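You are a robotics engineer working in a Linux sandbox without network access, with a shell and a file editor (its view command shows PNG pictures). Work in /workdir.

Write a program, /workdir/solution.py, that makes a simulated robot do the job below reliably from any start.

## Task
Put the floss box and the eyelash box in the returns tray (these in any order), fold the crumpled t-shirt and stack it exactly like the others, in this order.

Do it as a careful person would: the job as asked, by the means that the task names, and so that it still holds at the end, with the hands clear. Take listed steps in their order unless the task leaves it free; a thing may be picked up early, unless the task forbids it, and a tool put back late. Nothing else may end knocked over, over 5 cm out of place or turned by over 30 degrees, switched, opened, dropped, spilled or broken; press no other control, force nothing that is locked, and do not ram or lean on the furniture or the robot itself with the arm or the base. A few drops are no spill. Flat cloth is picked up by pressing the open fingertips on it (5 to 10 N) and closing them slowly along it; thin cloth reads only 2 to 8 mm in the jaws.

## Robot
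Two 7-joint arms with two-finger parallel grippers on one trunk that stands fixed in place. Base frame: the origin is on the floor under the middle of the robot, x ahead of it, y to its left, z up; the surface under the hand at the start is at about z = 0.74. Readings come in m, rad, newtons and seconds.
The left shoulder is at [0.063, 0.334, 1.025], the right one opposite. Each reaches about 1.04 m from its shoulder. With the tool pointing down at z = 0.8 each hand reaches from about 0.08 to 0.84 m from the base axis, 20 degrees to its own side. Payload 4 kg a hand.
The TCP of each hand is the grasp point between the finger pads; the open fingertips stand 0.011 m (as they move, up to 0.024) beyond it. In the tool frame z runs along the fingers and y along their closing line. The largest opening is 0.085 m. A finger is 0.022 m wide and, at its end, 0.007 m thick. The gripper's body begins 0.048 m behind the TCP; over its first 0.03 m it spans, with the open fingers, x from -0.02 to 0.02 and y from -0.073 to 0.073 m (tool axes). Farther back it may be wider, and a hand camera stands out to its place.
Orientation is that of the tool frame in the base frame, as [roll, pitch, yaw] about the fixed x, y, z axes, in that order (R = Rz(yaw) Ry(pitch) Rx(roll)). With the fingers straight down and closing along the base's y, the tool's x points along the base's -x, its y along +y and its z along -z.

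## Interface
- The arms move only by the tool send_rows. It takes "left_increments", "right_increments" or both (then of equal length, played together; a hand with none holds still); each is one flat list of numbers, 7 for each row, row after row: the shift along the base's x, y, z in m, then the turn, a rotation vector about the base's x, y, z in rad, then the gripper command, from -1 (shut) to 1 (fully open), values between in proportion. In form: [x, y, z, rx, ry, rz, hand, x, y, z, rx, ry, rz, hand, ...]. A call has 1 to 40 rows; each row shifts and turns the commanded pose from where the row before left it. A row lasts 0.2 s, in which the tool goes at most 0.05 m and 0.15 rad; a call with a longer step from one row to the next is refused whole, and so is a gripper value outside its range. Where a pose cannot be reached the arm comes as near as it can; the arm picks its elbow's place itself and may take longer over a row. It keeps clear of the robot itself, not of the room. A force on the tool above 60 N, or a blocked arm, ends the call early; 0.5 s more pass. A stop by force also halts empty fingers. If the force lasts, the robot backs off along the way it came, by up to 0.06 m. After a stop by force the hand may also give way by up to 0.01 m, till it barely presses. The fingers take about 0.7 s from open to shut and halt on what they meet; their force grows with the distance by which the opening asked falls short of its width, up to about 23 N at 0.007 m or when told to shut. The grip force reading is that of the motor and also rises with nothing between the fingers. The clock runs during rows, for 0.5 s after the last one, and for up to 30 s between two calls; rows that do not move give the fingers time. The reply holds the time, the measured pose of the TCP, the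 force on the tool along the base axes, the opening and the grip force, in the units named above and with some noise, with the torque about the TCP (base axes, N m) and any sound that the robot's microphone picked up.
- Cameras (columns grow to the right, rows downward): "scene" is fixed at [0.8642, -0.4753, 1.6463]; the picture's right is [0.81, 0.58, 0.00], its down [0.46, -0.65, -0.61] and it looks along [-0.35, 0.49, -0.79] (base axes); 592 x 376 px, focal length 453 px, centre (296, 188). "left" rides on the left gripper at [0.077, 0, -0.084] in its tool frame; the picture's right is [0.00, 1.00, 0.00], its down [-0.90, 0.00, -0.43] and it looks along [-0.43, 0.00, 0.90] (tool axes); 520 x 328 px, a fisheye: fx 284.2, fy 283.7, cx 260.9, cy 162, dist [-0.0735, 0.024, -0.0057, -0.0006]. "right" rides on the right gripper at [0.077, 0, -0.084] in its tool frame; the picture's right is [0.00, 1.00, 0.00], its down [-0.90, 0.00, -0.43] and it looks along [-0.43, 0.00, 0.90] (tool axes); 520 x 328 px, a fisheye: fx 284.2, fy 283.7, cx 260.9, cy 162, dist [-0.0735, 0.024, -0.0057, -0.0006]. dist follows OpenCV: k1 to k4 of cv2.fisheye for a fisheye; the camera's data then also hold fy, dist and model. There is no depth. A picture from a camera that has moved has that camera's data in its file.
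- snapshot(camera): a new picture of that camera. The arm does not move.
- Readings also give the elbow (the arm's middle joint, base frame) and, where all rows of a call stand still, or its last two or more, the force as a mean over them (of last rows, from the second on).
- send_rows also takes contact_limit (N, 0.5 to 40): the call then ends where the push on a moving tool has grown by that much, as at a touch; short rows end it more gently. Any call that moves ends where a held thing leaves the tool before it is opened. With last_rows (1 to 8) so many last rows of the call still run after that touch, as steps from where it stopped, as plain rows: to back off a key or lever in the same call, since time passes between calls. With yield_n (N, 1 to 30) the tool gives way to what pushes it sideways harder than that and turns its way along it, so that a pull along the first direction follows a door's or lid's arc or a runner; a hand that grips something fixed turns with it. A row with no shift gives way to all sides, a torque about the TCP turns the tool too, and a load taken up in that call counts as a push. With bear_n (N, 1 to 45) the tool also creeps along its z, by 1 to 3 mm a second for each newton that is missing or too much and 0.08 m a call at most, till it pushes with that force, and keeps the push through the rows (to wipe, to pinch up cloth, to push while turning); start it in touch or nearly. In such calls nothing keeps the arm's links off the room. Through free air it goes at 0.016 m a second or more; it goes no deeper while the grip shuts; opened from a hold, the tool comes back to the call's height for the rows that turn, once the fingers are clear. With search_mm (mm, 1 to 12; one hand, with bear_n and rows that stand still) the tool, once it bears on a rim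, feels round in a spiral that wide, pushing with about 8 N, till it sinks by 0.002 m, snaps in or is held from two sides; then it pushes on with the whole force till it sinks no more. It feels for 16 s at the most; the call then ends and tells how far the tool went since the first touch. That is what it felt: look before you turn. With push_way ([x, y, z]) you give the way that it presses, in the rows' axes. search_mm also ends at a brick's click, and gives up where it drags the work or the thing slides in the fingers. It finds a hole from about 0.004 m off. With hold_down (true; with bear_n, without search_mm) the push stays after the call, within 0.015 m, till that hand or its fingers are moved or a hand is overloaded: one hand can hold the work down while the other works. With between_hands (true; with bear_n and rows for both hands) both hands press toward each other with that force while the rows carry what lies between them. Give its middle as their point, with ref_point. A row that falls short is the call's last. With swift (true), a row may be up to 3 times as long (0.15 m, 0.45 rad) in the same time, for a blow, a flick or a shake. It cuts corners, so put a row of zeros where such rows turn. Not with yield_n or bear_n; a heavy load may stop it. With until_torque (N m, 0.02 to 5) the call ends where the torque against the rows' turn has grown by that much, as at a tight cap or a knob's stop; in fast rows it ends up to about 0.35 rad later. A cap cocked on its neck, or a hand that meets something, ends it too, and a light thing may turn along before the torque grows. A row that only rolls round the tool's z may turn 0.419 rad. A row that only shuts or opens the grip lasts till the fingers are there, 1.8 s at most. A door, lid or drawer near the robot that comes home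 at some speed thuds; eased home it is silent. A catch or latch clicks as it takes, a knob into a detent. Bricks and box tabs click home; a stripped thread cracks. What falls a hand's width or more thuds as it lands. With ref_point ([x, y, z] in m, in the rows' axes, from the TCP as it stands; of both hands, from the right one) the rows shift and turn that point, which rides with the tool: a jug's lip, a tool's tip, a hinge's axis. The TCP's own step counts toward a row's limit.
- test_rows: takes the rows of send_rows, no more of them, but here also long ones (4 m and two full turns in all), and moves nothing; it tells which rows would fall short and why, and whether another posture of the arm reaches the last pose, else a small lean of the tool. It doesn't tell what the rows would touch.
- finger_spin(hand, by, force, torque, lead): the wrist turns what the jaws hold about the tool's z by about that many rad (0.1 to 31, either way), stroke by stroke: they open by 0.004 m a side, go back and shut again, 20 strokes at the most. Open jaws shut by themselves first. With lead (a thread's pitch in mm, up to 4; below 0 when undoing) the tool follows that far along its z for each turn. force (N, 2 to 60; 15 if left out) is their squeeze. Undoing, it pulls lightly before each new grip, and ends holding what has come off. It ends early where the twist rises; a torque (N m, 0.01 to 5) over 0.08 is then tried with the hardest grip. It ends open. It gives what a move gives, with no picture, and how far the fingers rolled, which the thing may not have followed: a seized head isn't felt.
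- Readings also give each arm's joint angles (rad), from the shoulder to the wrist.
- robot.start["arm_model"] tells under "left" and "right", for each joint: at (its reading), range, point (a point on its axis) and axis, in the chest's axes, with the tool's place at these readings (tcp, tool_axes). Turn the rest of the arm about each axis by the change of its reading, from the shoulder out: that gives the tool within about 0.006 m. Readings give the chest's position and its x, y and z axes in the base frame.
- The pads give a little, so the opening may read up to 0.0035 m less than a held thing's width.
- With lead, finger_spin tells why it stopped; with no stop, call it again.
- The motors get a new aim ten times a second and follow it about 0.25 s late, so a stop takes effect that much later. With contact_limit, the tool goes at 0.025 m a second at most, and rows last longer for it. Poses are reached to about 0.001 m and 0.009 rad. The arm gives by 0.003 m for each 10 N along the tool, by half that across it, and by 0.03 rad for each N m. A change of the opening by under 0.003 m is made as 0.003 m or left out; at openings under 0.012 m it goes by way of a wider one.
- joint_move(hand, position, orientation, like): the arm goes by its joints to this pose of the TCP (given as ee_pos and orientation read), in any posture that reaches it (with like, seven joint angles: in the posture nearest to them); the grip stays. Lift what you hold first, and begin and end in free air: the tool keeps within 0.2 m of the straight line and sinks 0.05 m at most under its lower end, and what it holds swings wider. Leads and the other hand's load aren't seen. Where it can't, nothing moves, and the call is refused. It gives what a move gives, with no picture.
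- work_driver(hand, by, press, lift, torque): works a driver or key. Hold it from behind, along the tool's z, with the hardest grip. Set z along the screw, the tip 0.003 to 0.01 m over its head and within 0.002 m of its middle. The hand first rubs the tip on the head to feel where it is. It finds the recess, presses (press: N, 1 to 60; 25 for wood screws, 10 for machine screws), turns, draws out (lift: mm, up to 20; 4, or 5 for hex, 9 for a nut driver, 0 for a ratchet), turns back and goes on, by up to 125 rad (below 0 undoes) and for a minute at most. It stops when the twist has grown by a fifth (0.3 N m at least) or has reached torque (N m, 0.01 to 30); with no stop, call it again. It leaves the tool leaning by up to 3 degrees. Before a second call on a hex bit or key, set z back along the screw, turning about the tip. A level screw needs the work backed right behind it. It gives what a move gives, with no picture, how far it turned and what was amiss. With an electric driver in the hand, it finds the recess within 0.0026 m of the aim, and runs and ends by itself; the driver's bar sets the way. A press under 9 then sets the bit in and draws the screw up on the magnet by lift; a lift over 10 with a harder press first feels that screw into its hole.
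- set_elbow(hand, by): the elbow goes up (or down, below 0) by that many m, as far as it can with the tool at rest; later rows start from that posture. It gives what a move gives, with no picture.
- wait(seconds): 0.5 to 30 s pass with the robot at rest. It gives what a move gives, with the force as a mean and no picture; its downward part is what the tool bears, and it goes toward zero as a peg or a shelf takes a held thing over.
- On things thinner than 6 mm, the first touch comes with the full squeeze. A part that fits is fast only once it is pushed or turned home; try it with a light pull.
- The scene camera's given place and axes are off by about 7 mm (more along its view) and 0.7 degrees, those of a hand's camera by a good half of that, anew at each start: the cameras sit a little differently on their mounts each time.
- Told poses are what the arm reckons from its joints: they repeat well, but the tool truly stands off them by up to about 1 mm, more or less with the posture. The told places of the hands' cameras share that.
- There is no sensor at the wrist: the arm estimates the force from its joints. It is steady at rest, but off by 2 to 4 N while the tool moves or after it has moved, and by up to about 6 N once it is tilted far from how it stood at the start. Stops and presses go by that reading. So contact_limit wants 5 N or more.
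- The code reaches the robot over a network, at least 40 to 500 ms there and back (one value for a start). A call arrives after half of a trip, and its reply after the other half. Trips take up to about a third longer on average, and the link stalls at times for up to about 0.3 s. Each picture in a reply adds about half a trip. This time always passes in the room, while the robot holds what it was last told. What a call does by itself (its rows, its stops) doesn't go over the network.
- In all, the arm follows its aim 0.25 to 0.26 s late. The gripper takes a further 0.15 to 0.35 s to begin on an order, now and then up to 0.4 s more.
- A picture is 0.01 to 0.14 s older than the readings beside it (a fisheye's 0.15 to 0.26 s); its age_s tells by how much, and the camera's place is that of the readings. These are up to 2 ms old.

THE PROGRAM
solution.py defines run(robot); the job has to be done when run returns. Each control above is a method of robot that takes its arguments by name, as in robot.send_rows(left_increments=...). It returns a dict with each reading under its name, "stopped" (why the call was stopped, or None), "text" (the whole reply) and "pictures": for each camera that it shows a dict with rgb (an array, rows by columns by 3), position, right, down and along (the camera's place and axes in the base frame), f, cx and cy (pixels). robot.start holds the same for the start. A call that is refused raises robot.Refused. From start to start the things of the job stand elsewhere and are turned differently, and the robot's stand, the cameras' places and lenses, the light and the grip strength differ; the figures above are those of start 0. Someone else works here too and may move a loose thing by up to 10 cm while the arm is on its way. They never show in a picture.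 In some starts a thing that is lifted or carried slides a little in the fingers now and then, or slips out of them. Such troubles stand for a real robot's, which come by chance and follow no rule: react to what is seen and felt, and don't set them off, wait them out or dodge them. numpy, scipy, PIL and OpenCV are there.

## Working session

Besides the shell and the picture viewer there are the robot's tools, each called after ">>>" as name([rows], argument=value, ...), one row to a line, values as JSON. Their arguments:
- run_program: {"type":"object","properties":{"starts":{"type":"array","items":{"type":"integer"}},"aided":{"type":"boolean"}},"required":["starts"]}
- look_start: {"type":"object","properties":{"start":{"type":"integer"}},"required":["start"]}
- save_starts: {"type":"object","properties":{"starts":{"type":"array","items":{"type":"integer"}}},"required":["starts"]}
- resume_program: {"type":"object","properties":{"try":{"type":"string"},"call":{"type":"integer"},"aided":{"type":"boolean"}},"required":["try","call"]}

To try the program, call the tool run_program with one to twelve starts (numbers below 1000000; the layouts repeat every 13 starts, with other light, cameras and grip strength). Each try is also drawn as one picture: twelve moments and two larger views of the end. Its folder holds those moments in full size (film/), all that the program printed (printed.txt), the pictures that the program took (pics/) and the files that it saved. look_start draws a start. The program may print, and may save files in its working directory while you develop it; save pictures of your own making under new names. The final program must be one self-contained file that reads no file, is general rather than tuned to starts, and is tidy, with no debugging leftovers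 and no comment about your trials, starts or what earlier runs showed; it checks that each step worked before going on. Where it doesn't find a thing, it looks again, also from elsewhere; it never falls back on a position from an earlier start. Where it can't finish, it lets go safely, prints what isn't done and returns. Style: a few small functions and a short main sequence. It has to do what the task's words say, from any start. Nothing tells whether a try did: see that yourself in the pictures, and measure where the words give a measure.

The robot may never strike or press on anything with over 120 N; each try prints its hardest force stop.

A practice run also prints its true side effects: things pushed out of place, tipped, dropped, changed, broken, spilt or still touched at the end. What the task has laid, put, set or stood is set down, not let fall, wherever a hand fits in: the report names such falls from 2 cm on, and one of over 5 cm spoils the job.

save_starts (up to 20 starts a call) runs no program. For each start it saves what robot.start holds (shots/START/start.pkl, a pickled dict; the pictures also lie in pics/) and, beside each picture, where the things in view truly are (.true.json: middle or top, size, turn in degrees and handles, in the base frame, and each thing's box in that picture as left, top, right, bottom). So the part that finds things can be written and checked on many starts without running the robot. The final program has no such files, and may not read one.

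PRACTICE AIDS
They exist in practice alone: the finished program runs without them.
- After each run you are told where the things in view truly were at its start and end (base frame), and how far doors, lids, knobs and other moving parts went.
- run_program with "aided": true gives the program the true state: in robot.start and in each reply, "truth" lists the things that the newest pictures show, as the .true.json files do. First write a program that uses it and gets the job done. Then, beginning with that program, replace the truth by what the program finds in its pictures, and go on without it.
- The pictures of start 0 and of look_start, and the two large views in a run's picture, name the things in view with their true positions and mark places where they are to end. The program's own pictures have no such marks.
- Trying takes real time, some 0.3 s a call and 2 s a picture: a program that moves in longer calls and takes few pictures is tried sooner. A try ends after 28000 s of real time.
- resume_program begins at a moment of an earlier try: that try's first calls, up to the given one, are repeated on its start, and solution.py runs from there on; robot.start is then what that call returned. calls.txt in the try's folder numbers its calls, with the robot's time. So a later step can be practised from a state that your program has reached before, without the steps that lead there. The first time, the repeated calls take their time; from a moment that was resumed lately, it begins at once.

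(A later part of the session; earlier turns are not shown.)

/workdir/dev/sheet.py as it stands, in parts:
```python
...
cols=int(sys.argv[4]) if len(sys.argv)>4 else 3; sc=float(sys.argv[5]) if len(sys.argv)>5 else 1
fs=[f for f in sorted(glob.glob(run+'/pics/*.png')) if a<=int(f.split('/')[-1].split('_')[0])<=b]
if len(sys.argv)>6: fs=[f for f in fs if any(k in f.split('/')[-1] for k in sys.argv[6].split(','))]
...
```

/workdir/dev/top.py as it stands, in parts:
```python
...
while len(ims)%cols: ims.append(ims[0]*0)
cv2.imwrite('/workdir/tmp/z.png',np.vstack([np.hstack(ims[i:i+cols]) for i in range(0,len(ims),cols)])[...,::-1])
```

>>> run_program(starts=[26,39,52,65,78,91], aided=true)

```text
start 26: the program ran to its end; ended at 92 s after 34 calls; force stops 0; side effects: none; picture: runs/011_start26/film.png
truly, at the start (base frame, m): floss box middle [0.592, 0.32, 0.752], turned 15.0 degrees; returns top [0.767, 0.358, 0.744], turned -89.0 degrees; eyelash box middle [0.583, -0.277, 0.75], turned -165.0 degrees; pink t-shirt middle [0.746, 0.118, 0.752], its own corners (two of the hem, then the upper outer ends) [[0.893, 0.18, 0.762], [0.693, 0.121, 0.771], [0.688, -0.119, 0.741], [0.626, 0.206, 0.753]], the middle of its top edge [0.801, 0.107, 0.742], 42% lying open; returns tray middle [0.767, 0.358, 0.76], turned -89.0 degrees; folded pink t-shirt middle [0.824, -0.273, 0.792], turned -111.0 degrees; folded pink t-shirt middle [0.821, -0.273, 0.771], turned -110.0 degrees; folded pink t-shirt middle [0.825, -0.278, 0.75], turned -112.0 degrees
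truly, at the end (base frame, m): floss box middle [0.804, 0.358, 0.756], turned 91.0 degrees; returns top [0.767, 0.358, 0.744], turned -89.0 degrees; eyelash box middle [0.726, 0.357, 0.754], turned -179.0 degrees; pink t-shirt middle [0.792, 0.066, 0.748], its own corners (two of the hem, then the upper outer ends) [[0.928, 0.221, 0.742], [0.926, -0.089, 0.745], [0.711, -0.151, 0.746], [0.741, 0.281, 0.753]], the middle of its top edge [0.707, 0.067, 0.742], 53% lying open; returns tray middle [0.767, 0.358, 0.76], turned -89.0 degrees; folded pink t-shirt middle [0.824, -0.273, 0.792], turned -111.0 degrees; folded pink t-shirt middle [0.821, -0.273, 0.771], turned -110.0 degrees
9, 0.7] ff0.0 r p[0.584, -0.277, 0.764] w0.0492 F[-1.8, -0.4, -0.6] ff22.5
[23.8s real 23] box down: l p[0.55, 0.33, 1.05] w0.0852 F[-0.5, -0.9, 0.7] ff0.1 r p[0.556, -0.29, 0.764] w0.0492 F[-2.0, 0.6, 0.8] ff22.6
[35.1s real 34] box grip: l p[0.552, -0.284, 0.767] w0.0488 F[0.3, 0.2, 2.1] ff22.0 r p[0.5, -0.5, 1.05] w0.0580 F[-2.1, 0.7, -1.0] ff0.0
[39.7s real 43] box down: l p[0.726, 0.364, 0.771] w0.0492 F[-0.5, 0.6, -0.2] ff22.5 r p[0.499, -0.5, 1.049] w0.0580 F[-1.9, 0.9, -1.0] ff0.1
[46.5s real 50] box grip: l p[0.59, 0.328, 0.767] w0.0444 F[0.2, -1.4, 1.6] ff22.7 r p[0.5, -0.5, 1.049] w0.0580 F[-1.6, 0.7, -0.9] ff0.1
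[50.1s real 57] box down: l p[0.798, 0.359, 0.772] w0.0444 F[1.0, -0.2, -1.1] ff21.9 r p[0.5, -0.5, 1.049] w0.0580 F[-1.5, 2.1, 0.0] ff0.1
   shirt [[0.893, 0.18, 0.762], [0.693, 0.121, 0.771], [0.688, -0.119, 0.741], [0.626, 0.206, 0.753]] neck [0.801, 0.107, 0.742] open 0.42 top 0.788 {}
[64.2s real 250] pinched: l p[0.64, 0.207, 0.764] w0.0036 F[-0.2, 2.9, 7.8] ff4.9 r p[0.683, -0.106, 0.766] w0.0040 F[-1.3, 0.3, 7.6] ff22.7
[67.2s real 316] up: l p[0.719, 0.288, 1.165] w0.0040 F[0.8, -1.9, -0.6] ff6.0 r p[0.719, -0.152, 1.163] w0.0040 F[-2.5, 1.4, 0.0] ff23.6
variant 0
[71.5s real 384] beyond: l p[0.419, 0.3, 0.8] w0.0040 F[-0.4, -2.4, -0.4] ff6.6 r p[0.42, -0.16, 0.8] w0.0040 F[-2.2, 2.3, -2.8] ff22.6
   shirt [[0.68, 0.239, 0.742], [0.68, -0.085, 0.742], [0.417, -0.161, 0.775], [0.406, 0.3, 0.783]] neck [0.459, 0.073, 0.713] open 0.6 top 0.814 {}
[73.6s real 458] laid: l p[0.519, 0.308, 0.773] w0.0032 F[-0.8, -4.6, 0.8] ff23.0 r p[0.519, -0.168, 0.774] w0.0040 F[-2.5, 2.3, -0.7] ff22.2
[78.3s real 520] survey: l p[0.64, 0.199, 1.1] w0.0852 F[0.5, -0.8, 1.4] ff0.1 r p[0.64, -0.06, 1.099] w0.0852 F[-1.1, 0.6, -0.6] ff0.0
   shirt [[0.694, 0.231, 0.742], [0.721, -0.095, 0.742], [0.525, -0.18, 0.745], [0.553, 0.293, 0.745]] neck [0.485, 0.046, 0.741] open 0.53 top 0.775 {}
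[83.2s real 556] pinched: l p[0.672, 0.219, 0.768] w0.0019 F[0.3, -1.5, 4.0] ff22.5 r p[0.699, -0.082, 0.768] w0.0032 F[-1.7, 2.1, 4.1] ff22.6
[86.0s real 597] drawn: l p[0.9, 0.222, 0.769] w0.0019 F[0.2, -1.6, 1.8] ff23.3 r p[0.9, -0.082, 0.769] w0.0032 F[-2.1, 0.0, 2.5] ff23.3
[91.4s real 618] survey: l p[0.64, 0.2, 1.099] w0.0852 F[0.4, -0.9, -1.0] ff0.1 r p[0.641, -0.06, 1.101] w0.0852 F[-2.2, 0.2, -1.1] ff0.0
   shirt [[0.928, 0.221, 0.742], [0.926, -0.089, 0.745], [0.711, -0.151, 0.746], [0.741, 0.281, 0.753]] neck [0.707, 0.067, 0.742] open 0.53 top 0.776 {}

start 39: the program ran to its end; ended at 90 s after 34 calls; force stops 0; side effects: none; picture: runs/011_start39/film.png
truly, at the start (base frame, m): floss box middle [0.592, 0.32, 0.752], turned 15.0 degrees; returns top [0.767, 0.358, 0.744], turned -89.0 degrees; eyelash box middle [0.583, -0.277, 0.75], turned -165.0 degrees; pink t-shirt middle [0.746, 0.118, 0.752], its own corners (two of the hem, then the upper outer ends) [[0.893, 0.18, 0.762], [0.693, 0.121, 0.771], [0.688, -0.119, 0.741], [0.626, 0.206, 0.753]], the middle of its top edge [0.801, 0.107, 0.742], 42% lying open; returns tray middle [0.767, 0.358, 0.76], turned -89.0 degrees
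truly, at the end (base frame, m): floss box middle [0.806, 0.359, 0.756], turned 91.0 degrees; returns top [0.767, 0.358, 0.744], turned -89.0 degrees; eyelash box middle [0.727, 0.356, 0.754], turned -179.0 degrees; pink t-shirt middle [0.829, 0.059, 0.749], its own corners (two of the hem, then the upper outer ends) [[0.928, 0.212, 0.742], [0.924, -0.085, 0.749], [0.815, -0.175, 0.758], [0.786, 0.278, 0.741]], the middle of its top edge [0.753, 0.06, 0.751], 44% lying open; returns tray middle [0.767, 0.358, 0.76], turned -89.0 degrees; folded pink t-shirt middle [0.824, -0.273, 0.792], turned -111.0 degrees; folded pink t-shirt middle [0.821, -0.273, 0.771], turned -110.0 degrees
.7, -0.1] ff0.1 r p[0.583, -0.277, 0.764] w0.0488 F[-0.6, -1.2, 0.1] ff23.4
[24.3s real 22] box down: l p[0.55, 0.33, 1.05] w0.0852 F[0.1, 1.0, 0.0] ff0.1 r p[0.555, -0.29, 0.765] w0.0488 F[0.0, -0.9, 1.3] ff23.9
[35.4s real 32] box grip: l p[0.551, -0.284, 0.767] w0.0488 F[-1.1, 0.7, 0.7] ff23.8 r p[0.5, -0.5, 1.049] w0.0580 F[0.2, -2.2, -0.2] ff0.0
[40.0s real 39] box down: l p[0.727, 0.364, 0.771] w0.0488 F[-1.3, -0.1, 0.8] ff23.6 r p[0.5, -0.5, 1.049] w0.0580 F[-0.1, -1.9, 0.2] ff0.1
[46.4s real 46] box grip: l p[0.589, 0.327, 0.768] w0.0444 F[-1.8, 0.5, 0.7] ff22.9 r p[0.5, -0.5, 1.049] w0.0580 F[-0.6, -0.7, 0.2] ff0.0
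[50.0s real 50] box down: l p[0.798, 0.359, 0.771] w0.0444 F[-0.3, 1.2, 0.2] ff23.7 r p[0.5, -0.5, 1.049] w0.0580 F[-0.1, -1.3, 0.2] ff0.0
   shirt [[0.893, 0.18, 0.762], [0.693, 0.121, 0.771], [0.688, -0.119, 0.741], [0.626, 0.206, 0.753]] neck [0.801, 0.107, 0.742] open 0.42 top 0.788 {}
[64.1s real 173] pinched: l p[0.639, 0.204, 0.764] w0.0032 F[-0.8, 0.1, 8.2] ff23.8 r p[0.684, -0.105, 0.766] w0.0048 F[-1.9, -0.1, 9.9] ff5.1
[67.1s real 251] up: l p[0.719, 0.291, 1.164] w0.0032 F[-0.9, -0.8, -0.7] ff23.6 r p[0.72, -0.151, 1.162] w0.0048 F[2.0, 1.3, -1.7] ff6.3
variant 1
[70.9s real 320] beyond: l p[0.471, 0.3, 0.844] w0.0032 F[-1.1, -1.9, 0.4] ff23.5 r p[0.469, -0.16, 0.845] w0.0052 F[-0.3, 2.7, 0.4] ff6.9
   shirt [[0.727, 0.226, 0.742], [0.71, -0.096, 0.742], [0.465, -0.162, 0.822], [0.457, 0.3, 0.829]] neck [0.499, 0.079, 0.757] open 0.58 top 0.852 {}
[72.7s real 354] laid: l p[0.578, 0.309, 0.774] w0.0032 F[-0.2, -3.8, 0.3] ff24.2 r p[0.579, -0.169, 0.775] w0.0040 F[0.4, 3.2, 0.6] ff23.7
[77.1s real 427] survey: l p[0.64, 0.199, 1.099] w0.0848 F[0.1, 1.0, -0.2] ff0.1 r p[0.64, -0.06, 1.099] w0.0852 F[1.3, -1.6, -1.2] ff0.0
   shirt [[0.722, 0.194, 0.742], [0.73, -0.127, 0.742], [0.597, -0.206, 0.748], [0.6, 0.264, 0.741]] neck [0.546, 0.025, 0.75] open 0.45 top 0.782 {}
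[81.8s real 466] pinched: l p[0.7, 0.182, 0.768] w0.0020 F[0.7, -2.0, 4.5] ff23.4 r p[0.709, -0.115, 0.768] w0.0028 F[0.8, 0.8, 4.0] ff24.0
[84.2s real 513] drawn: l p[0.9, 0.22, 0.769] w0.0020 F[-0.1, -2.1, 1.0] ff23.4 r p[0.899, -0.081, 0.768] w0.0028 F[1.2, 1.7, -0.7] ff23.9
[89.1s real 549] survey: l p[0.641, 0.199, 1.1] w0.0852 F[-0.6, 0.1, -1.1] ff0.0 r p[0.64, -0.06, 1.1] w0.0852 F[0.0, -0.3, -0.7] ff0.0
   shirt [[0.928, 0.212, 0.742], [0.924, -0.085, 0.749], [0.815, -0.175, 0.758], [0.786, 0.278, 0.741]] neck [0.753, 0.06, 0.751] open 0.44 top 0.778 {}

start 52: the program ran to its end; ended at 87 s after 31 calls; force stops 0; side effects: none; picture: runs/011_start52/film.png
truly, at the start (base frame, m): floss box middle [0.592, 0.32, 0.752], turned 15.0 degrees; returns top [0.767, 0.358, 0.744], turned -89.0 degrees; eyelash box middle [0.583, -0.277, 0.75], turned -165.0 degrees; pink t-shirt middle [0.746, 0.118, 0.752], its own corners (two of the hem, then the upper outer ends) [[0.893, 0.18, 0.762], [0.693, 0.121, 0.771], [0.688, -0.119, 0.741], [0.626, 0.206, 0.753]], the middle of its top edge [0.801, 0.107, 0.742], 42% lying open; returns tray middle [0.767, 0.358, 0.76], turned -89.0 degrees
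truly, at the end (base frame, m): floss box middle [0.806, 0.359, 0.756], turned 91.0 degrees; returns top [0.767, 0.358, 0.744], turned -89.0 degrees; eyelash box middle [0.727, 0.354, 0.754], turned -179.0 degrees; pink t-shirt middle [0.807, 0.069, 0.746], its own corners (two of the hem, then the upper outer ends) [[1.011, 0.221, 0.748], [1.007, -0.086, 0.743], [0.69, -0.158, 0.742], [0.668, 0.291, 0.746]], the middle of its top edge [0.794, 0.069, 0.742], 72% lying open; returns tray middle [0.767, 0.358, 0.76], turned -89.0 degrees; folded pink t-shirt middle [0.824, -0.273, 0.792], turned -111.0 degrees; folded pink t-shirt middle [0.821, -0.273, 0.771], turned -110.0 degrees
[22.0s real 21] box grip: l p[0.55, 0.33, 1.05] w0.0853 F[1.2, -1.6, -0.3] ff0.1 r p[0.583, -0.277, 0.764] w0.0484 F[1.4, -0.7, 1.2] ff39.2
[24.1s real 26] box down: l p[0.55, 0.33, 1.05] w0.0853 F[2.0, -1.8, -0.5] ff0.1 r p[0.555, -0.29, 0.765] w0.0484 F[0.1, -0.8, 3.3] ff39.6
[35.0s real 38] box grip: l p[0.55, -0.284, 0.767] w0.0484 F[2.2, -0.7, 0.0] ff40.0 r p[0.5, -0.5, 1.05] w0.0583 F[2.2, -1.2, 0.9] ff0.0
[39.6s real 45] box down: l p[0.727, 0.365, 0.771] w0.0484 F[-0.3, -2.2, 1.5] ff39.8 r p[0.5, -0.5, 1.05] w0.0583 F[1.6, -1.6, 1.0] ff0.0
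[46.1s real 51] box grip: l p[0.59, 0.327, 0.767] w0.0441 F[2.0, 0.1, 2.7] ff39.8 r p[0.5, -0.5, 1.05] w0.0583 F[0.5, -1.5, 0.3] ff0.1
[49.6s real 56] box down: l p[0.799, 0.359, 0.772] w0.0441 F[1.8, -3.5, -2.6] ff39.8 r p[0.5, -0.5, 1.05] w0.0583 F[0.8, -1.1, 0.6] ff0.1
   shirt [[0.893, 0.18, 0.762], [0.693, 0.121, 0.771], [0.688, -0.119, 0.741], [0.626, 0.206, 0.753]] neck [0.801, 0.107, 0.742] open 0.42 top 0.788 {}
[63.5s real 199] pinched: l p[0.639, 0.205, 0.764] w0.0035 F[1.2, -0.9, 9.0] ff10.0 r p[0.683, -0.106, 0.766] w0.0035 F[0.8, -1.1, 9.3] ff40.9
[66.5s real 282] up: l p[0.719, 0.29, 1.164] w0.0035 F[0.7, -2.2, -2.9] ff10.7 r p[0.719, -0.15, 1.162] w0.0032 F[1.3, -0.5, 2.3] ff40.9
variant 2
[70.2s real 350] laid: l p[0.515, 0.29, 0.774] w0.0035 F[0.0, -1.8, -2.0] ff10.2 r p[0.516, -0.151, 0.775] w0.0032 F[2.7, -0.4, 1.3] ff40.8
[74.1s real 395] survey: l p[0.64, 0.2, 1.099] w0.0847 F[1.2, -0.8, -0.6] ff0.0 r p[0.64, -0.059, 1.099] w0.0847 F[0.7, -1.3, 0.0] ff0.0
   shirt [[0.827, 0.238, 0.742], [0.833, -0.09, 0.742], [0.526, -0.172, 0.743], [0.524, 0.303, 0.741]] neck [0.625, 0.064, 0.742] open 0.73 top 0.768 {}
[79.0s real 444] pinched: l p[0.806, 0.226, 0.768] w0.0020 F[1.3, -4.2, 3.7] ff40.9 r p[0.812, -0.078, 0.768] w0.0020 F[1.3, -1.2, 4.6] ff40.6
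[81.6s real 502] drawn: l p[0.973, 0.22, 0.765] w0.0020 F[1.3, -4.4, -0.6] ff41.0 r p[0.972, -0.08, 0.764] w0.0020 F[-0.3, -1.6, 7.0] ff41.6
[86.6s real 539] survey: l p[0.641, 0.2, 1.1] w0.0853 F[0.4, -1.9, -1.7] ff0.0 r p[0.641, -0.06, 1.1] w0.0853 F[0.0, -2.4, 2.2] ff0.0
   shirt [[1.011, 0.221, 0.748], [1.007, -0.086, 0.743], [0.69, -0.158, 0.742], [0.668, 0.291, 0.746]] neck [0.794, 0.069, 0.742] open 0.72 top 0.765 {}

start 65: the program ran to its end; ended at 97 s after 35 calls; force stops 0; side effects: none; picture: runs/011_start65/film.png
truly, at the start (base frame, m): floss box middle [0.592, 0.32, 0.752], turned 15.0 degrees; returns top [0.767, 0.358, 0.744], turned -89.0 degrees; eyelash box middle [0.583, -0.277, 0.75], turned -165.0 degrees; pink t-shirt middle [0.746, 0.118, 0.752], its own corners (two of the hem, then the upper outer ends) [[0.893, 0.18, 0.762], [0.693, 0.121, 0.771], [0.688, -0.119, 0.741], [0.626, 0.206, 0.753]], the middle of its top edge [0.801, 0.107, 0.742], 42% lying open; returns tray middle [0.767, 0.358, 0.76], turned -89.0 degrees; folded pink t-shirt middle [0.824, -0.273, 0.792], turned -111.0 degrees; folded pink t-shirt middle [0.821, -0.273, 0.771], turned -110.0 degrees; folded pink t-shirt middle [0.825, -0.278, 0.75], turned -112.0 degrees
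truly, at the end (base frame, m): floss box middle [0.804, 0.358, 0.756], turned 91.0 degrees; returns top [0.767, 0.358, 0.744], turned -89.0 degrees; eyelash box middle [0.575, -0.388, 0.75], turned -162.0 degrees; pink t-shirt middle [0.695, 0.072, 0.743], its own corners (two of the hem, then the upper outer ends) [[0.923, 0.23, 0.742], [0.921, -0.083, 0.742], [0.56, -0.101, 0.757], [0.566, 0.247, 0.758]], the middle of its top edge [0.5, 0.073, 0.742], 93% lying open; returns tray middle [0.767, 0.358, 0.76], turned -89.0 degrees; folded pink t-shirt middle [0.824, -0.273, 0.792], turned -111.0 degrees; folded pink t-shirt middle [0.821, -0.273, 0.771], turned -110.0 degrees; folded pink t-shirt middle [0.825, -0.278, 0.75], turned -112.0 degrees
 0.9, 0.4] ff0.0 r p[0.583, -0.277, 0.764] w0.0488 F[-0.9, -0.6, 1.5] ff27.7
[23.2s real 20] box down: l p[0.55, 0.33, 1.05] w0.0851 F[-2.1, 1.1, -0.1] ff0.0 r p[0.555, -0.29, 0.764] w0.0488 F[0.9, 0.1, 2.3] ff27.7
[34.6s real 29] box grip: l p[0.551, -0.283, 0.767] w0.0000 F[0.0, 1.1, -1.6] ff20.5 r p[0.5, -0.501, 1.049] w0.0581 F[0.9, 0.4, 1.2] ff0.1
[39.2s real 34] box down: l p[0.726, 0.364, 0.772] w0.0000 F[0.2, 0.6, 0.3] ff20.8 r p[0.5, -0.501, 1.049] w0.0581 F[1.0, 0.4, -0.5] ff0.1
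[46.2s real 43] box grip: l p[0.591, 0.327, 0.766] w0.0440 F[1.4, 0.1, -1.7] ff26.5 r p[0.5, -0.5, 1.049] w0.0581 F[0.9, -1.4, 1.1] ff0.0
[49.8s real 47] box down: l p[0.798, 0.358, 0.772] w0.0440 F[-1.4, -0.3, -1.0] ff27.3 r p[0.5, -0.501, 1.049] w0.0581 F[0.2, -0.3, 0.4] ff0.0
   shirt [[0.893, 0.18, 0.762], [0.693, 0.121, 0.771], [0.688, -0.119, 0.741], [0.626, 0.206, 0.753]] neck [0.801, 0.107, 0.742] open 0.42 top 0.788 {}
[63.9s real 172] pinched: l p[0.64, 0.206, 0.764] w0.0035 F[-0.2, 3.1, 7.6] ff5.4 r p[0.683, -0.105, 0.766] w0.0035 F[-0.3, 0.2, 10.9] ff27.4
[66.9s real 251] up: l p[0.719, 0.289, 1.165] w0.0035 F[-1.9, -0.7, -0.9] ff6.1 r p[0.72, -0.151, 1.162] w0.0035 F[0.1, -0.4, -1.9] ff27.9
variant 3
[70.6s real 324] laid: l p[0.516, 0.29, 0.773] w0.0035 F[0.9, -1.0, -0.2] ff6.4 r p[0.515, -0.151, 0.774] w0.0035 F[0.0, 0.3, 0.7] ff27.7
[74.4s real 364] survey: l p[0.64, 0.2, 1.1] w0.0851 F[-1.4, -1.0, -1.2] ff0.0 r p[0.64, -0.06, 1.1] w0.0847 F[1.1, -0.1, -0.5] ff0.1
   shirt [[0.834, 0.236, 0.742], [0.835, -0.092, 0.742], [0.527, -0.17, 0.743], [0.52, 0.303, 0.741]] neck [0.622, 0.066, 0.742] open 0.73 top 0.772 {}
[79.3s real 403] pinched: l p[0.812, 0.223, 0.768] w0.0029 F[-0.8, -2.8, 2.3] ff27.9 r p[0.813, -0.08, 0.769] w0.0024 F[1.1, 0.7, 3.1] ff27.5
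[83.3s real 497] hang: l p[0.429, 0.22, 1.124] w0.0029 F[-0.6, -0.1, 1.0] ff27.1 r p[0.43, -0.079, 1.124] w0.0020 F[1.1, -0.9, -0.4] ff28.1
   shirt [[0.445, 0.229, 1.097], [0.451, -0.08, 1.098], [0.381, -0.097, 0.766], [0.371, 0.244, 0.779]] neck [0.409, 0.078, 0.71] open 0.15 top 1.111 {}
[91.7s real 605] drawn: l p[0.898, 0.217, 0.774] w0.0029 F[-1.1, 1.0, 2.0] ff27.5 r p[0.898, -0.077, 0.773] w0.0020 F[0.6, -0.8, 0.2] ff28.2
[96.4s real 623] survey: l p[0.641, 0.2, 1.1] w0.0851 F[0.5, 0.0, -0.2] ff0.1 r p[0.641, -0.06, 1.099] w0.0851 F[0.2, 0.5, 0.2] ff0.1
   shirt [[0.923, 0.23, 0.742], [0.921, -0.083, 0.742], [0.56, -0.101, 0.757], [0.566, 0.247, 0.758]] neck [0.5, 0.073, 0.742] open 0.93 top 0.761 {}

start 78: the program ran to its end; ended at 101 s after 35 calls; force stops 0; side effects: none; picture: runs/011_start78/film.png
truly, at the start (base frame, m): floss box middle [0.592, 0.32, 0.752], turned 15.0 degrees; returns top [0.767, 0.358, 0.744], turned -89.0 degrees; eyelash box middle [0.583, -0.277, 0.75], turned -165.0 degrees; pink t-shirt middle [0.746, 0.118, 0.752], its own corners (two of the hem, then the upper outer ends) [[0.893, 0.18, 0.762], [0.693, 0.121, 0.771], [0.688, -0.119, 0.741], [0.626, 0.206, 0.753]], the middle of its top edge [0.801, 0.107, 0.742], 42% lying open; returns tray middle [0.767, 0.358, 0.76], turned -89.0 degrees; folded pink t-shirt middle [0.824, -0.273, 0.792], turned -111.0 degrees; folded pink t-shirt middle [0.821, -0.273, 0.771], turned -110.0 degrees; folded pink t-shirt middle [0.825, -0.278, 0.75], turned -112.0 degrees
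truly, at the end (base frame, m): floss box middle [0.805, 0.358, 0.756], turned 91.0 degrees; returns top [0.768, 0.358, 0.744], turned -89.0 degrees; eyelash box middle [0.727, 0.357, 0.754], turned -179.0 degrees; pink t-shirt middle [0.73, 0.074, 0.747], its own corners (two of the hem, then the upper outer ends) [[0.927, 0.225, 0.742], [0.927, -0.076, 0.742], [0.667, -0.108, 0.742], [0.672, 0.253, 0.753]], the middle of its top edge [0.532, 0.082, 0.742], 80% lying open; returns tray middle [0.768, 0.358, 0.76], turned -89.0 degrees; folded pink t-shirt middle [0.824, -0.273, 0.792], turned -111.0 degrees; folded pink t-shirt middle [0.821, -0.273, 0.771], turned -110.0 degrees
[21.7s real 20] box grip: l p[0.55, 0.33, 1.05] w0.0852 F[0.3, 1.3, 0.1] ff0.0 r p[0.583, -0.277, 0.764] w0.0488 F[0.0, -0.2, 0.0] ff37.3
[24.1s real 24] box down: l p[0.55, 0.33, 1.05] w0.0852 F[-0.4, 0.3, -0.1] ff0.0 r p[0.555, -0.29, 0.765] w0.0488 F[-0.7, -0.3, -0.6] ff37.4
[35.5s real 34] box grip: l p[0.55, -0.284, 0.767] w0.0488 F[-0.7, 0.4, 1.2] ff37.5 r p[0.501, -0.5, 1.05] w0.0583 F[-0.1, -0.2, -0.7] ff0.1
[40.3s real 43] box down: l p[0.726, 0.364, 0.771] w0.0488 F[-1.1, -0.1, 1.7] ff37.3 r p[0.501, -0.5, 1.05] w0.0583 F[-0.2, -0.2, -0.7] ff0.1
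[47.5s real 49] box grip: l p[0.59, 0.327, 0.768] w0.0439 F[-1.0, 0.2, 3.0] ff36.8 r p[0.501, -0.5, 1.05] w0.0583 F[-0.3, -0.3, -0.5] ff0.0
[51.2s real 54] box down: l p[0.799, 0.358, 0.772] w0.0439 F[0.6, -0.5, 3.3] ff36.6 r p[0.501, -0.5, 1.05] w0.0583 F[-0.2, -0.2, -0.4] ff0.0
   shirt [[0.893, 0.18, 0.762], [0.693, 0.121, 0.771], [0.688, -0.119, 0.741], [0.626, 0.206, 0.753]] neck [0.801, 0.107, 0.742] open 0.42 top 0.788 {}
[66.0s real 204] pinched: l p[0.639, 0.206, 0.764] w0.0036 F[0.0, 0.1, 8.5] ff10.8 r p[0.683, -0.106, 0.766] w0.0036 F[-2.4, 1.4, 9.8] ff37.7
[69.2s real 279] up: l p[0.719, 0.288, 1.164] w0.0036 F[0.4, -2.1, -0.3] ff12.2 r p[0.718, -0.15, 1.162] w0.0036 F[-1.6, 0.2, -0.6] ff38.1
variant 4
[73.1s real 350] laid: l p[0.516, 0.29, 0.774] w0.0036 F[0.6, -0.6, 1.4] ff11.2 r p[0.516, -0.151, 0.774] w0.0036 F[-0.2, 2.1, -0.4] ff38.0
[77.1s real 389] survey: l p[0.64, 0.2, 1.1] w0.0848 F[0.9, 1.2, 0.1] ff0.1 r p[0.639, -0.06, 1.1] w0.0852 F[-0.9, -0.9, -0.9] ff0.1
   shirt [[0.839, 0.238, 0.742], [0.839, -0.089, 0.743], [0.529, -0.168, 0.741], [0.521, 0.31, 0.741]] neck [0.622, 0.072, 0.742] open 0.73 top 0.77 {}
[83.5s real 441] pinched: l p[0.817, 0.224, 0.768] w0.0029 F[-0.2, -3.0, 3.7] ff37.3 r p[0.817, -0.076, 0.768] w0.0024 F[-1.3, 2.4, 2.1] ff37.9
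[88.3s real 536] hang: l p[0.429, 0.22, 1.124] w0.0029 F[-0.7, -0.7, 1.1] ff37.9 r p[0.43, -0.08, 1.124] w0.0024 F[-0.3, 1.0, -0.7] ff37.6
[93.2s real 603] drawn: l p[0.895, 0.217, 0.769] w0.0029 F[0.1, -0.3, 2.7] ff37.5 r p[0.894, -0.078, 0.768] w0.0024 F[-1.8, -0.9, 0.3] ff37.6
[99.2s real 624] survey: l p[0.641, 0.2, 1.099] w0.0852 F[0.0, -0.2, 0.6] ff0.0 r p[0.64, -0.06, 1.1] w0.0852 F[-1.9, -0.9, -0.9] ff0.0
   shirt [[0.927, 0.225, 0.742], [0.927, -0.076, 0.742], [0.667, -0.108, 0.742], [0.672, 0.253, 0.753]] neck [0.532, 0.082, 0.742] open 0.8 top 0.773 {}

start 91: the program ran to its end; ended at 103 s after 35 calls; force stops 0; side effects: none; picture: runs/011_start91/film.png
truly, at the start (base frame, m): floss box middle [0.592, 0.32, 0.752], turned 15.0 degrees; returns top [0.767, 0.358, 0.744], turned -89.0 degrees; eyelash box middle [0.583, -0.277, 0.75], turned -165.0 degrees; pink t-shirt middle [0.746, 0.118, 0.752], its own corners (two of the hem, then the upper outer ends) [[0.893, 0.18, 0.762], [0.693, 0.121, 0.771], [0.688, -0.119, 0.741], [0.626, 0.206, 0.753]], the middle of its top edge [0.801, 0.107, 0.742], 42% lying open; returns tray middle [0.767, 0.358, 0.76], turned -89.0 degrees
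truly, at the end (base frame, m): floss box middle [0.804, 0.359, 0.756], turned 91.0 degrees; returns top [0.768, 0.358, 0.744], turned -89.0 degrees; eyelash box middle [0.726, 0.353, 0.754], turned -179.0 degrees; pink t-shirt middle [0.673, 0.111, 0.746], its own corners (two of the hem, then the upper outer ends) [[0.888, 0.252, 0.742], [0.856, -0.034, 0.742], [0.656, -0.109, 0.741], [0.566, 0.321, 0.741]], the middle of its top edge [0.535, 0.103, 0.742], 76% lying open; returns tray middle [0.768, 0.358, 0.76], turned -89.0 degrees; folded pink t-shirt middle [0.824, -0.273, 0.792], turned -111.0 degrees; folded pink t-shirt middle [0.821, -0.273, 0.771], turned -110.0 degrees
6, -0.2, 0.4] ff0.0 r p[0.583, -0.277, 0.764] w0.0488 F[-2.3, 2.5, 0.8] ff37.1
[23.9s real 20] box down: l p[0.55, 0.33, 1.05] w0.0853 F[0.9, -0.2, 0.3] ff0.0 r p[0.555, -0.289, 0.765] w0.0488 F[-3.0, 2.6, -0.3] ff36.3
[35.6s real 30] box grip: l p[0.549, -0.283, 0.767] w0.0488 F[0.0, -1.1, 0.9] ff37.3 r p[0.5, -0.5, 1.048] w0.0585 F[-0.2, 2.9, 0.1] ff0.2
[40.1s real 36] box down: l p[0.727, 0.364, 0.771] w0.0488 F[0.0, 0.4, 1.7] ff37.1 r p[0.5, -0.5, 1.048] w0.0585 F[-2.1, 1.6, -0.8] ff0.1
[46.7s real 44] box grip: l p[0.59, 0.327, 0.768] w0.0440 F[0.6, -0.8, -0.3] ff36.9 r p[0.5, -0.5, 1.048] w0.0585 F[-3.0, 0.3, 1.0] ff0.2
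[50.3s real 49] box down: l p[0.798, 0.359, 0.772] w0.0440 F[1.6, -1.5, 2.9] ff36.9 r p[0.5, -0.5, 1.048] w0.0585 F[-2.4, 1.3, 1.9] ff0.1
   shirt [[0.893, 0.18, 0.762], [0.693, 0.121, 0.771], [0.688, -0.119, 0.741], [0.626, 0.206, 0.753]] neck [0.801, 0.107, 0.742] open 0.42 top 0.788 {}
[65.1s real 219] pinched: l p[0.64, 0.202, 0.764] w0.0035 F[-1.1, -2.0, 6.9] ff4.5 r p[0.683, -0.106, 0.766] w0.0040 F[-4.7, 2.8, 9.8] ff22.8
[68.6s real 295] up: l p[0.719, 0.293, 1.165] w0.0040 F[2.3, -3.2, 0.5] ff6.8 r p[0.719, -0.151, 1.163] w0.0035 F[-0.6, 2.9, 0.5] ff37.7
variant 5
[72.4s real 353] laid: l p[0.515, 0.29, 0.774] w0.0040 F[1.0, -0.3, 1.0] ff5.5 r p[0.515, -0.15, 0.773] w0.0035 F[-1.3, 3.6, 0.2] ff38.0
[76.3s real 396] survey: l p[0.64, 0.2, 1.1] w0.0853 F[2.3, -0.5, 0.7] ff0.1 r p[0.639, -0.059, 1.1] w0.0853 F[-0.7, 1.1, 0.3] ff0.1
   shirt [[0.829, 0.24, 0.742], [0.838, -0.086, 0.742], [0.522, -0.165, 0.747], [0.522, 0.305, 0.741]] neck [0.618, 0.067, 0.742] open 0.73 top 0.773 {}
[83.4s real 458] pinched: l p[0.809, 0.229, 0.769] w0.0032 F[2.0, -2.3, 5.7] ff37.2 r p[0.52, 0.292, 0.77] w0.0040 F[0.0, 2.2, 6.5] ff37.8
[88.3s real 567] hang: l p[0.868, -0.09, 1.18] w0.0032 F[-0.4, -5.4, -0.1] ff37.8 r p[0.556, -0.107, 1.282] w0.0040 F[2.0, 3.9, -1.6] ff37.5
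   shirt [[0.898, -0.107, 1.169], [0.842, -0.129, 0.878], [0.654, -0.18, 0.818], [0.562, -0.102, 1.254]] neck [0.537, -0.136, 1.022] open 0.19 top 1.27 {}
[92.7s real 618] laid: l p[0.877, 0.222, 0.77] w0.0027 F[-0.5, -2.0, 3.8] ff38.5 r p[0.558, 0.309, 0.776] w0.0040 F[0.0, 1.8, 1.8] ff37.7
[102.5s real 650] survey: l p[0.639, 0.199, 1.1] w0.0853 F[1.8, -0.9, 0.8] ff0.0 r p[0.639, -0.06, 1.1] w0.0853 F[-0.4, 2.4, -0.3] ff0.0
   shirt [[0.888, 0.252, 0.742], [0.856, -0.034, 0.742], [0.656, -0.109, 0.741], [0.566, 0.321, 0.741]] neck [0.535, 0.103, 0.742] open 0.76 top 0.769 {}
```

```bash
cd /workdir; cat > dev/multi.py <<'E'
import sys,glob,cv2,numpy as np
# usage: multi.py RUN cam lastN [scale] : one row per start, the last N pictures of the cameras named
runs=sorted(glob.glob(f'/workdir/runs/{sys.argv[1]}_*'),key=lambda r:int(r.split('start')[-1])); n=int(sys.argv[3]); sc=float(sys.argv[4]) if len(sys.argv)>4 else 1
cols=int(sys.argv[5]) if len(sys.argv)>5 else n
ims=[]
for r in runs:
    fs=sorted([f for f in glob.glob(r+'/pics/*.png') if any(k in f.split('/')[-1] for k in sys.argv[2].split(','))])[-n:]
    for k in range(n):
        if k<len(fs):
            im=cv2.resize(cv2.imread(fs[k]),(int(592*sc),int(376*sc)),interpolation=cv2.INTER_AREA if sc<1 else cv2.INTER_CUBIC); cv2.putText(im,r.split('_')[-1]+' '+fs[k].split('/')[-1][:-4],(4,14),0,0.5,(255,0,0),1)
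        else: im=np.zeros((int(376*sc),int(592*sc),3),np.uint8)
        ims.append(im)
while len(ims)%cols: ims.append(ims[0]*0)
cv2.imwrite('/workdir/tmp/z.png',np.vstack([np.hstack(ims[i:i+cols]) for i in range(0,len(ims),cols)]))
E
python3 dev/multi.py 011 left 1 0.9 3; cp tmp/z.png tmp/a.png; python3 dev/multi.py 011 scene 4 0.7
```

```text
(no output)
```

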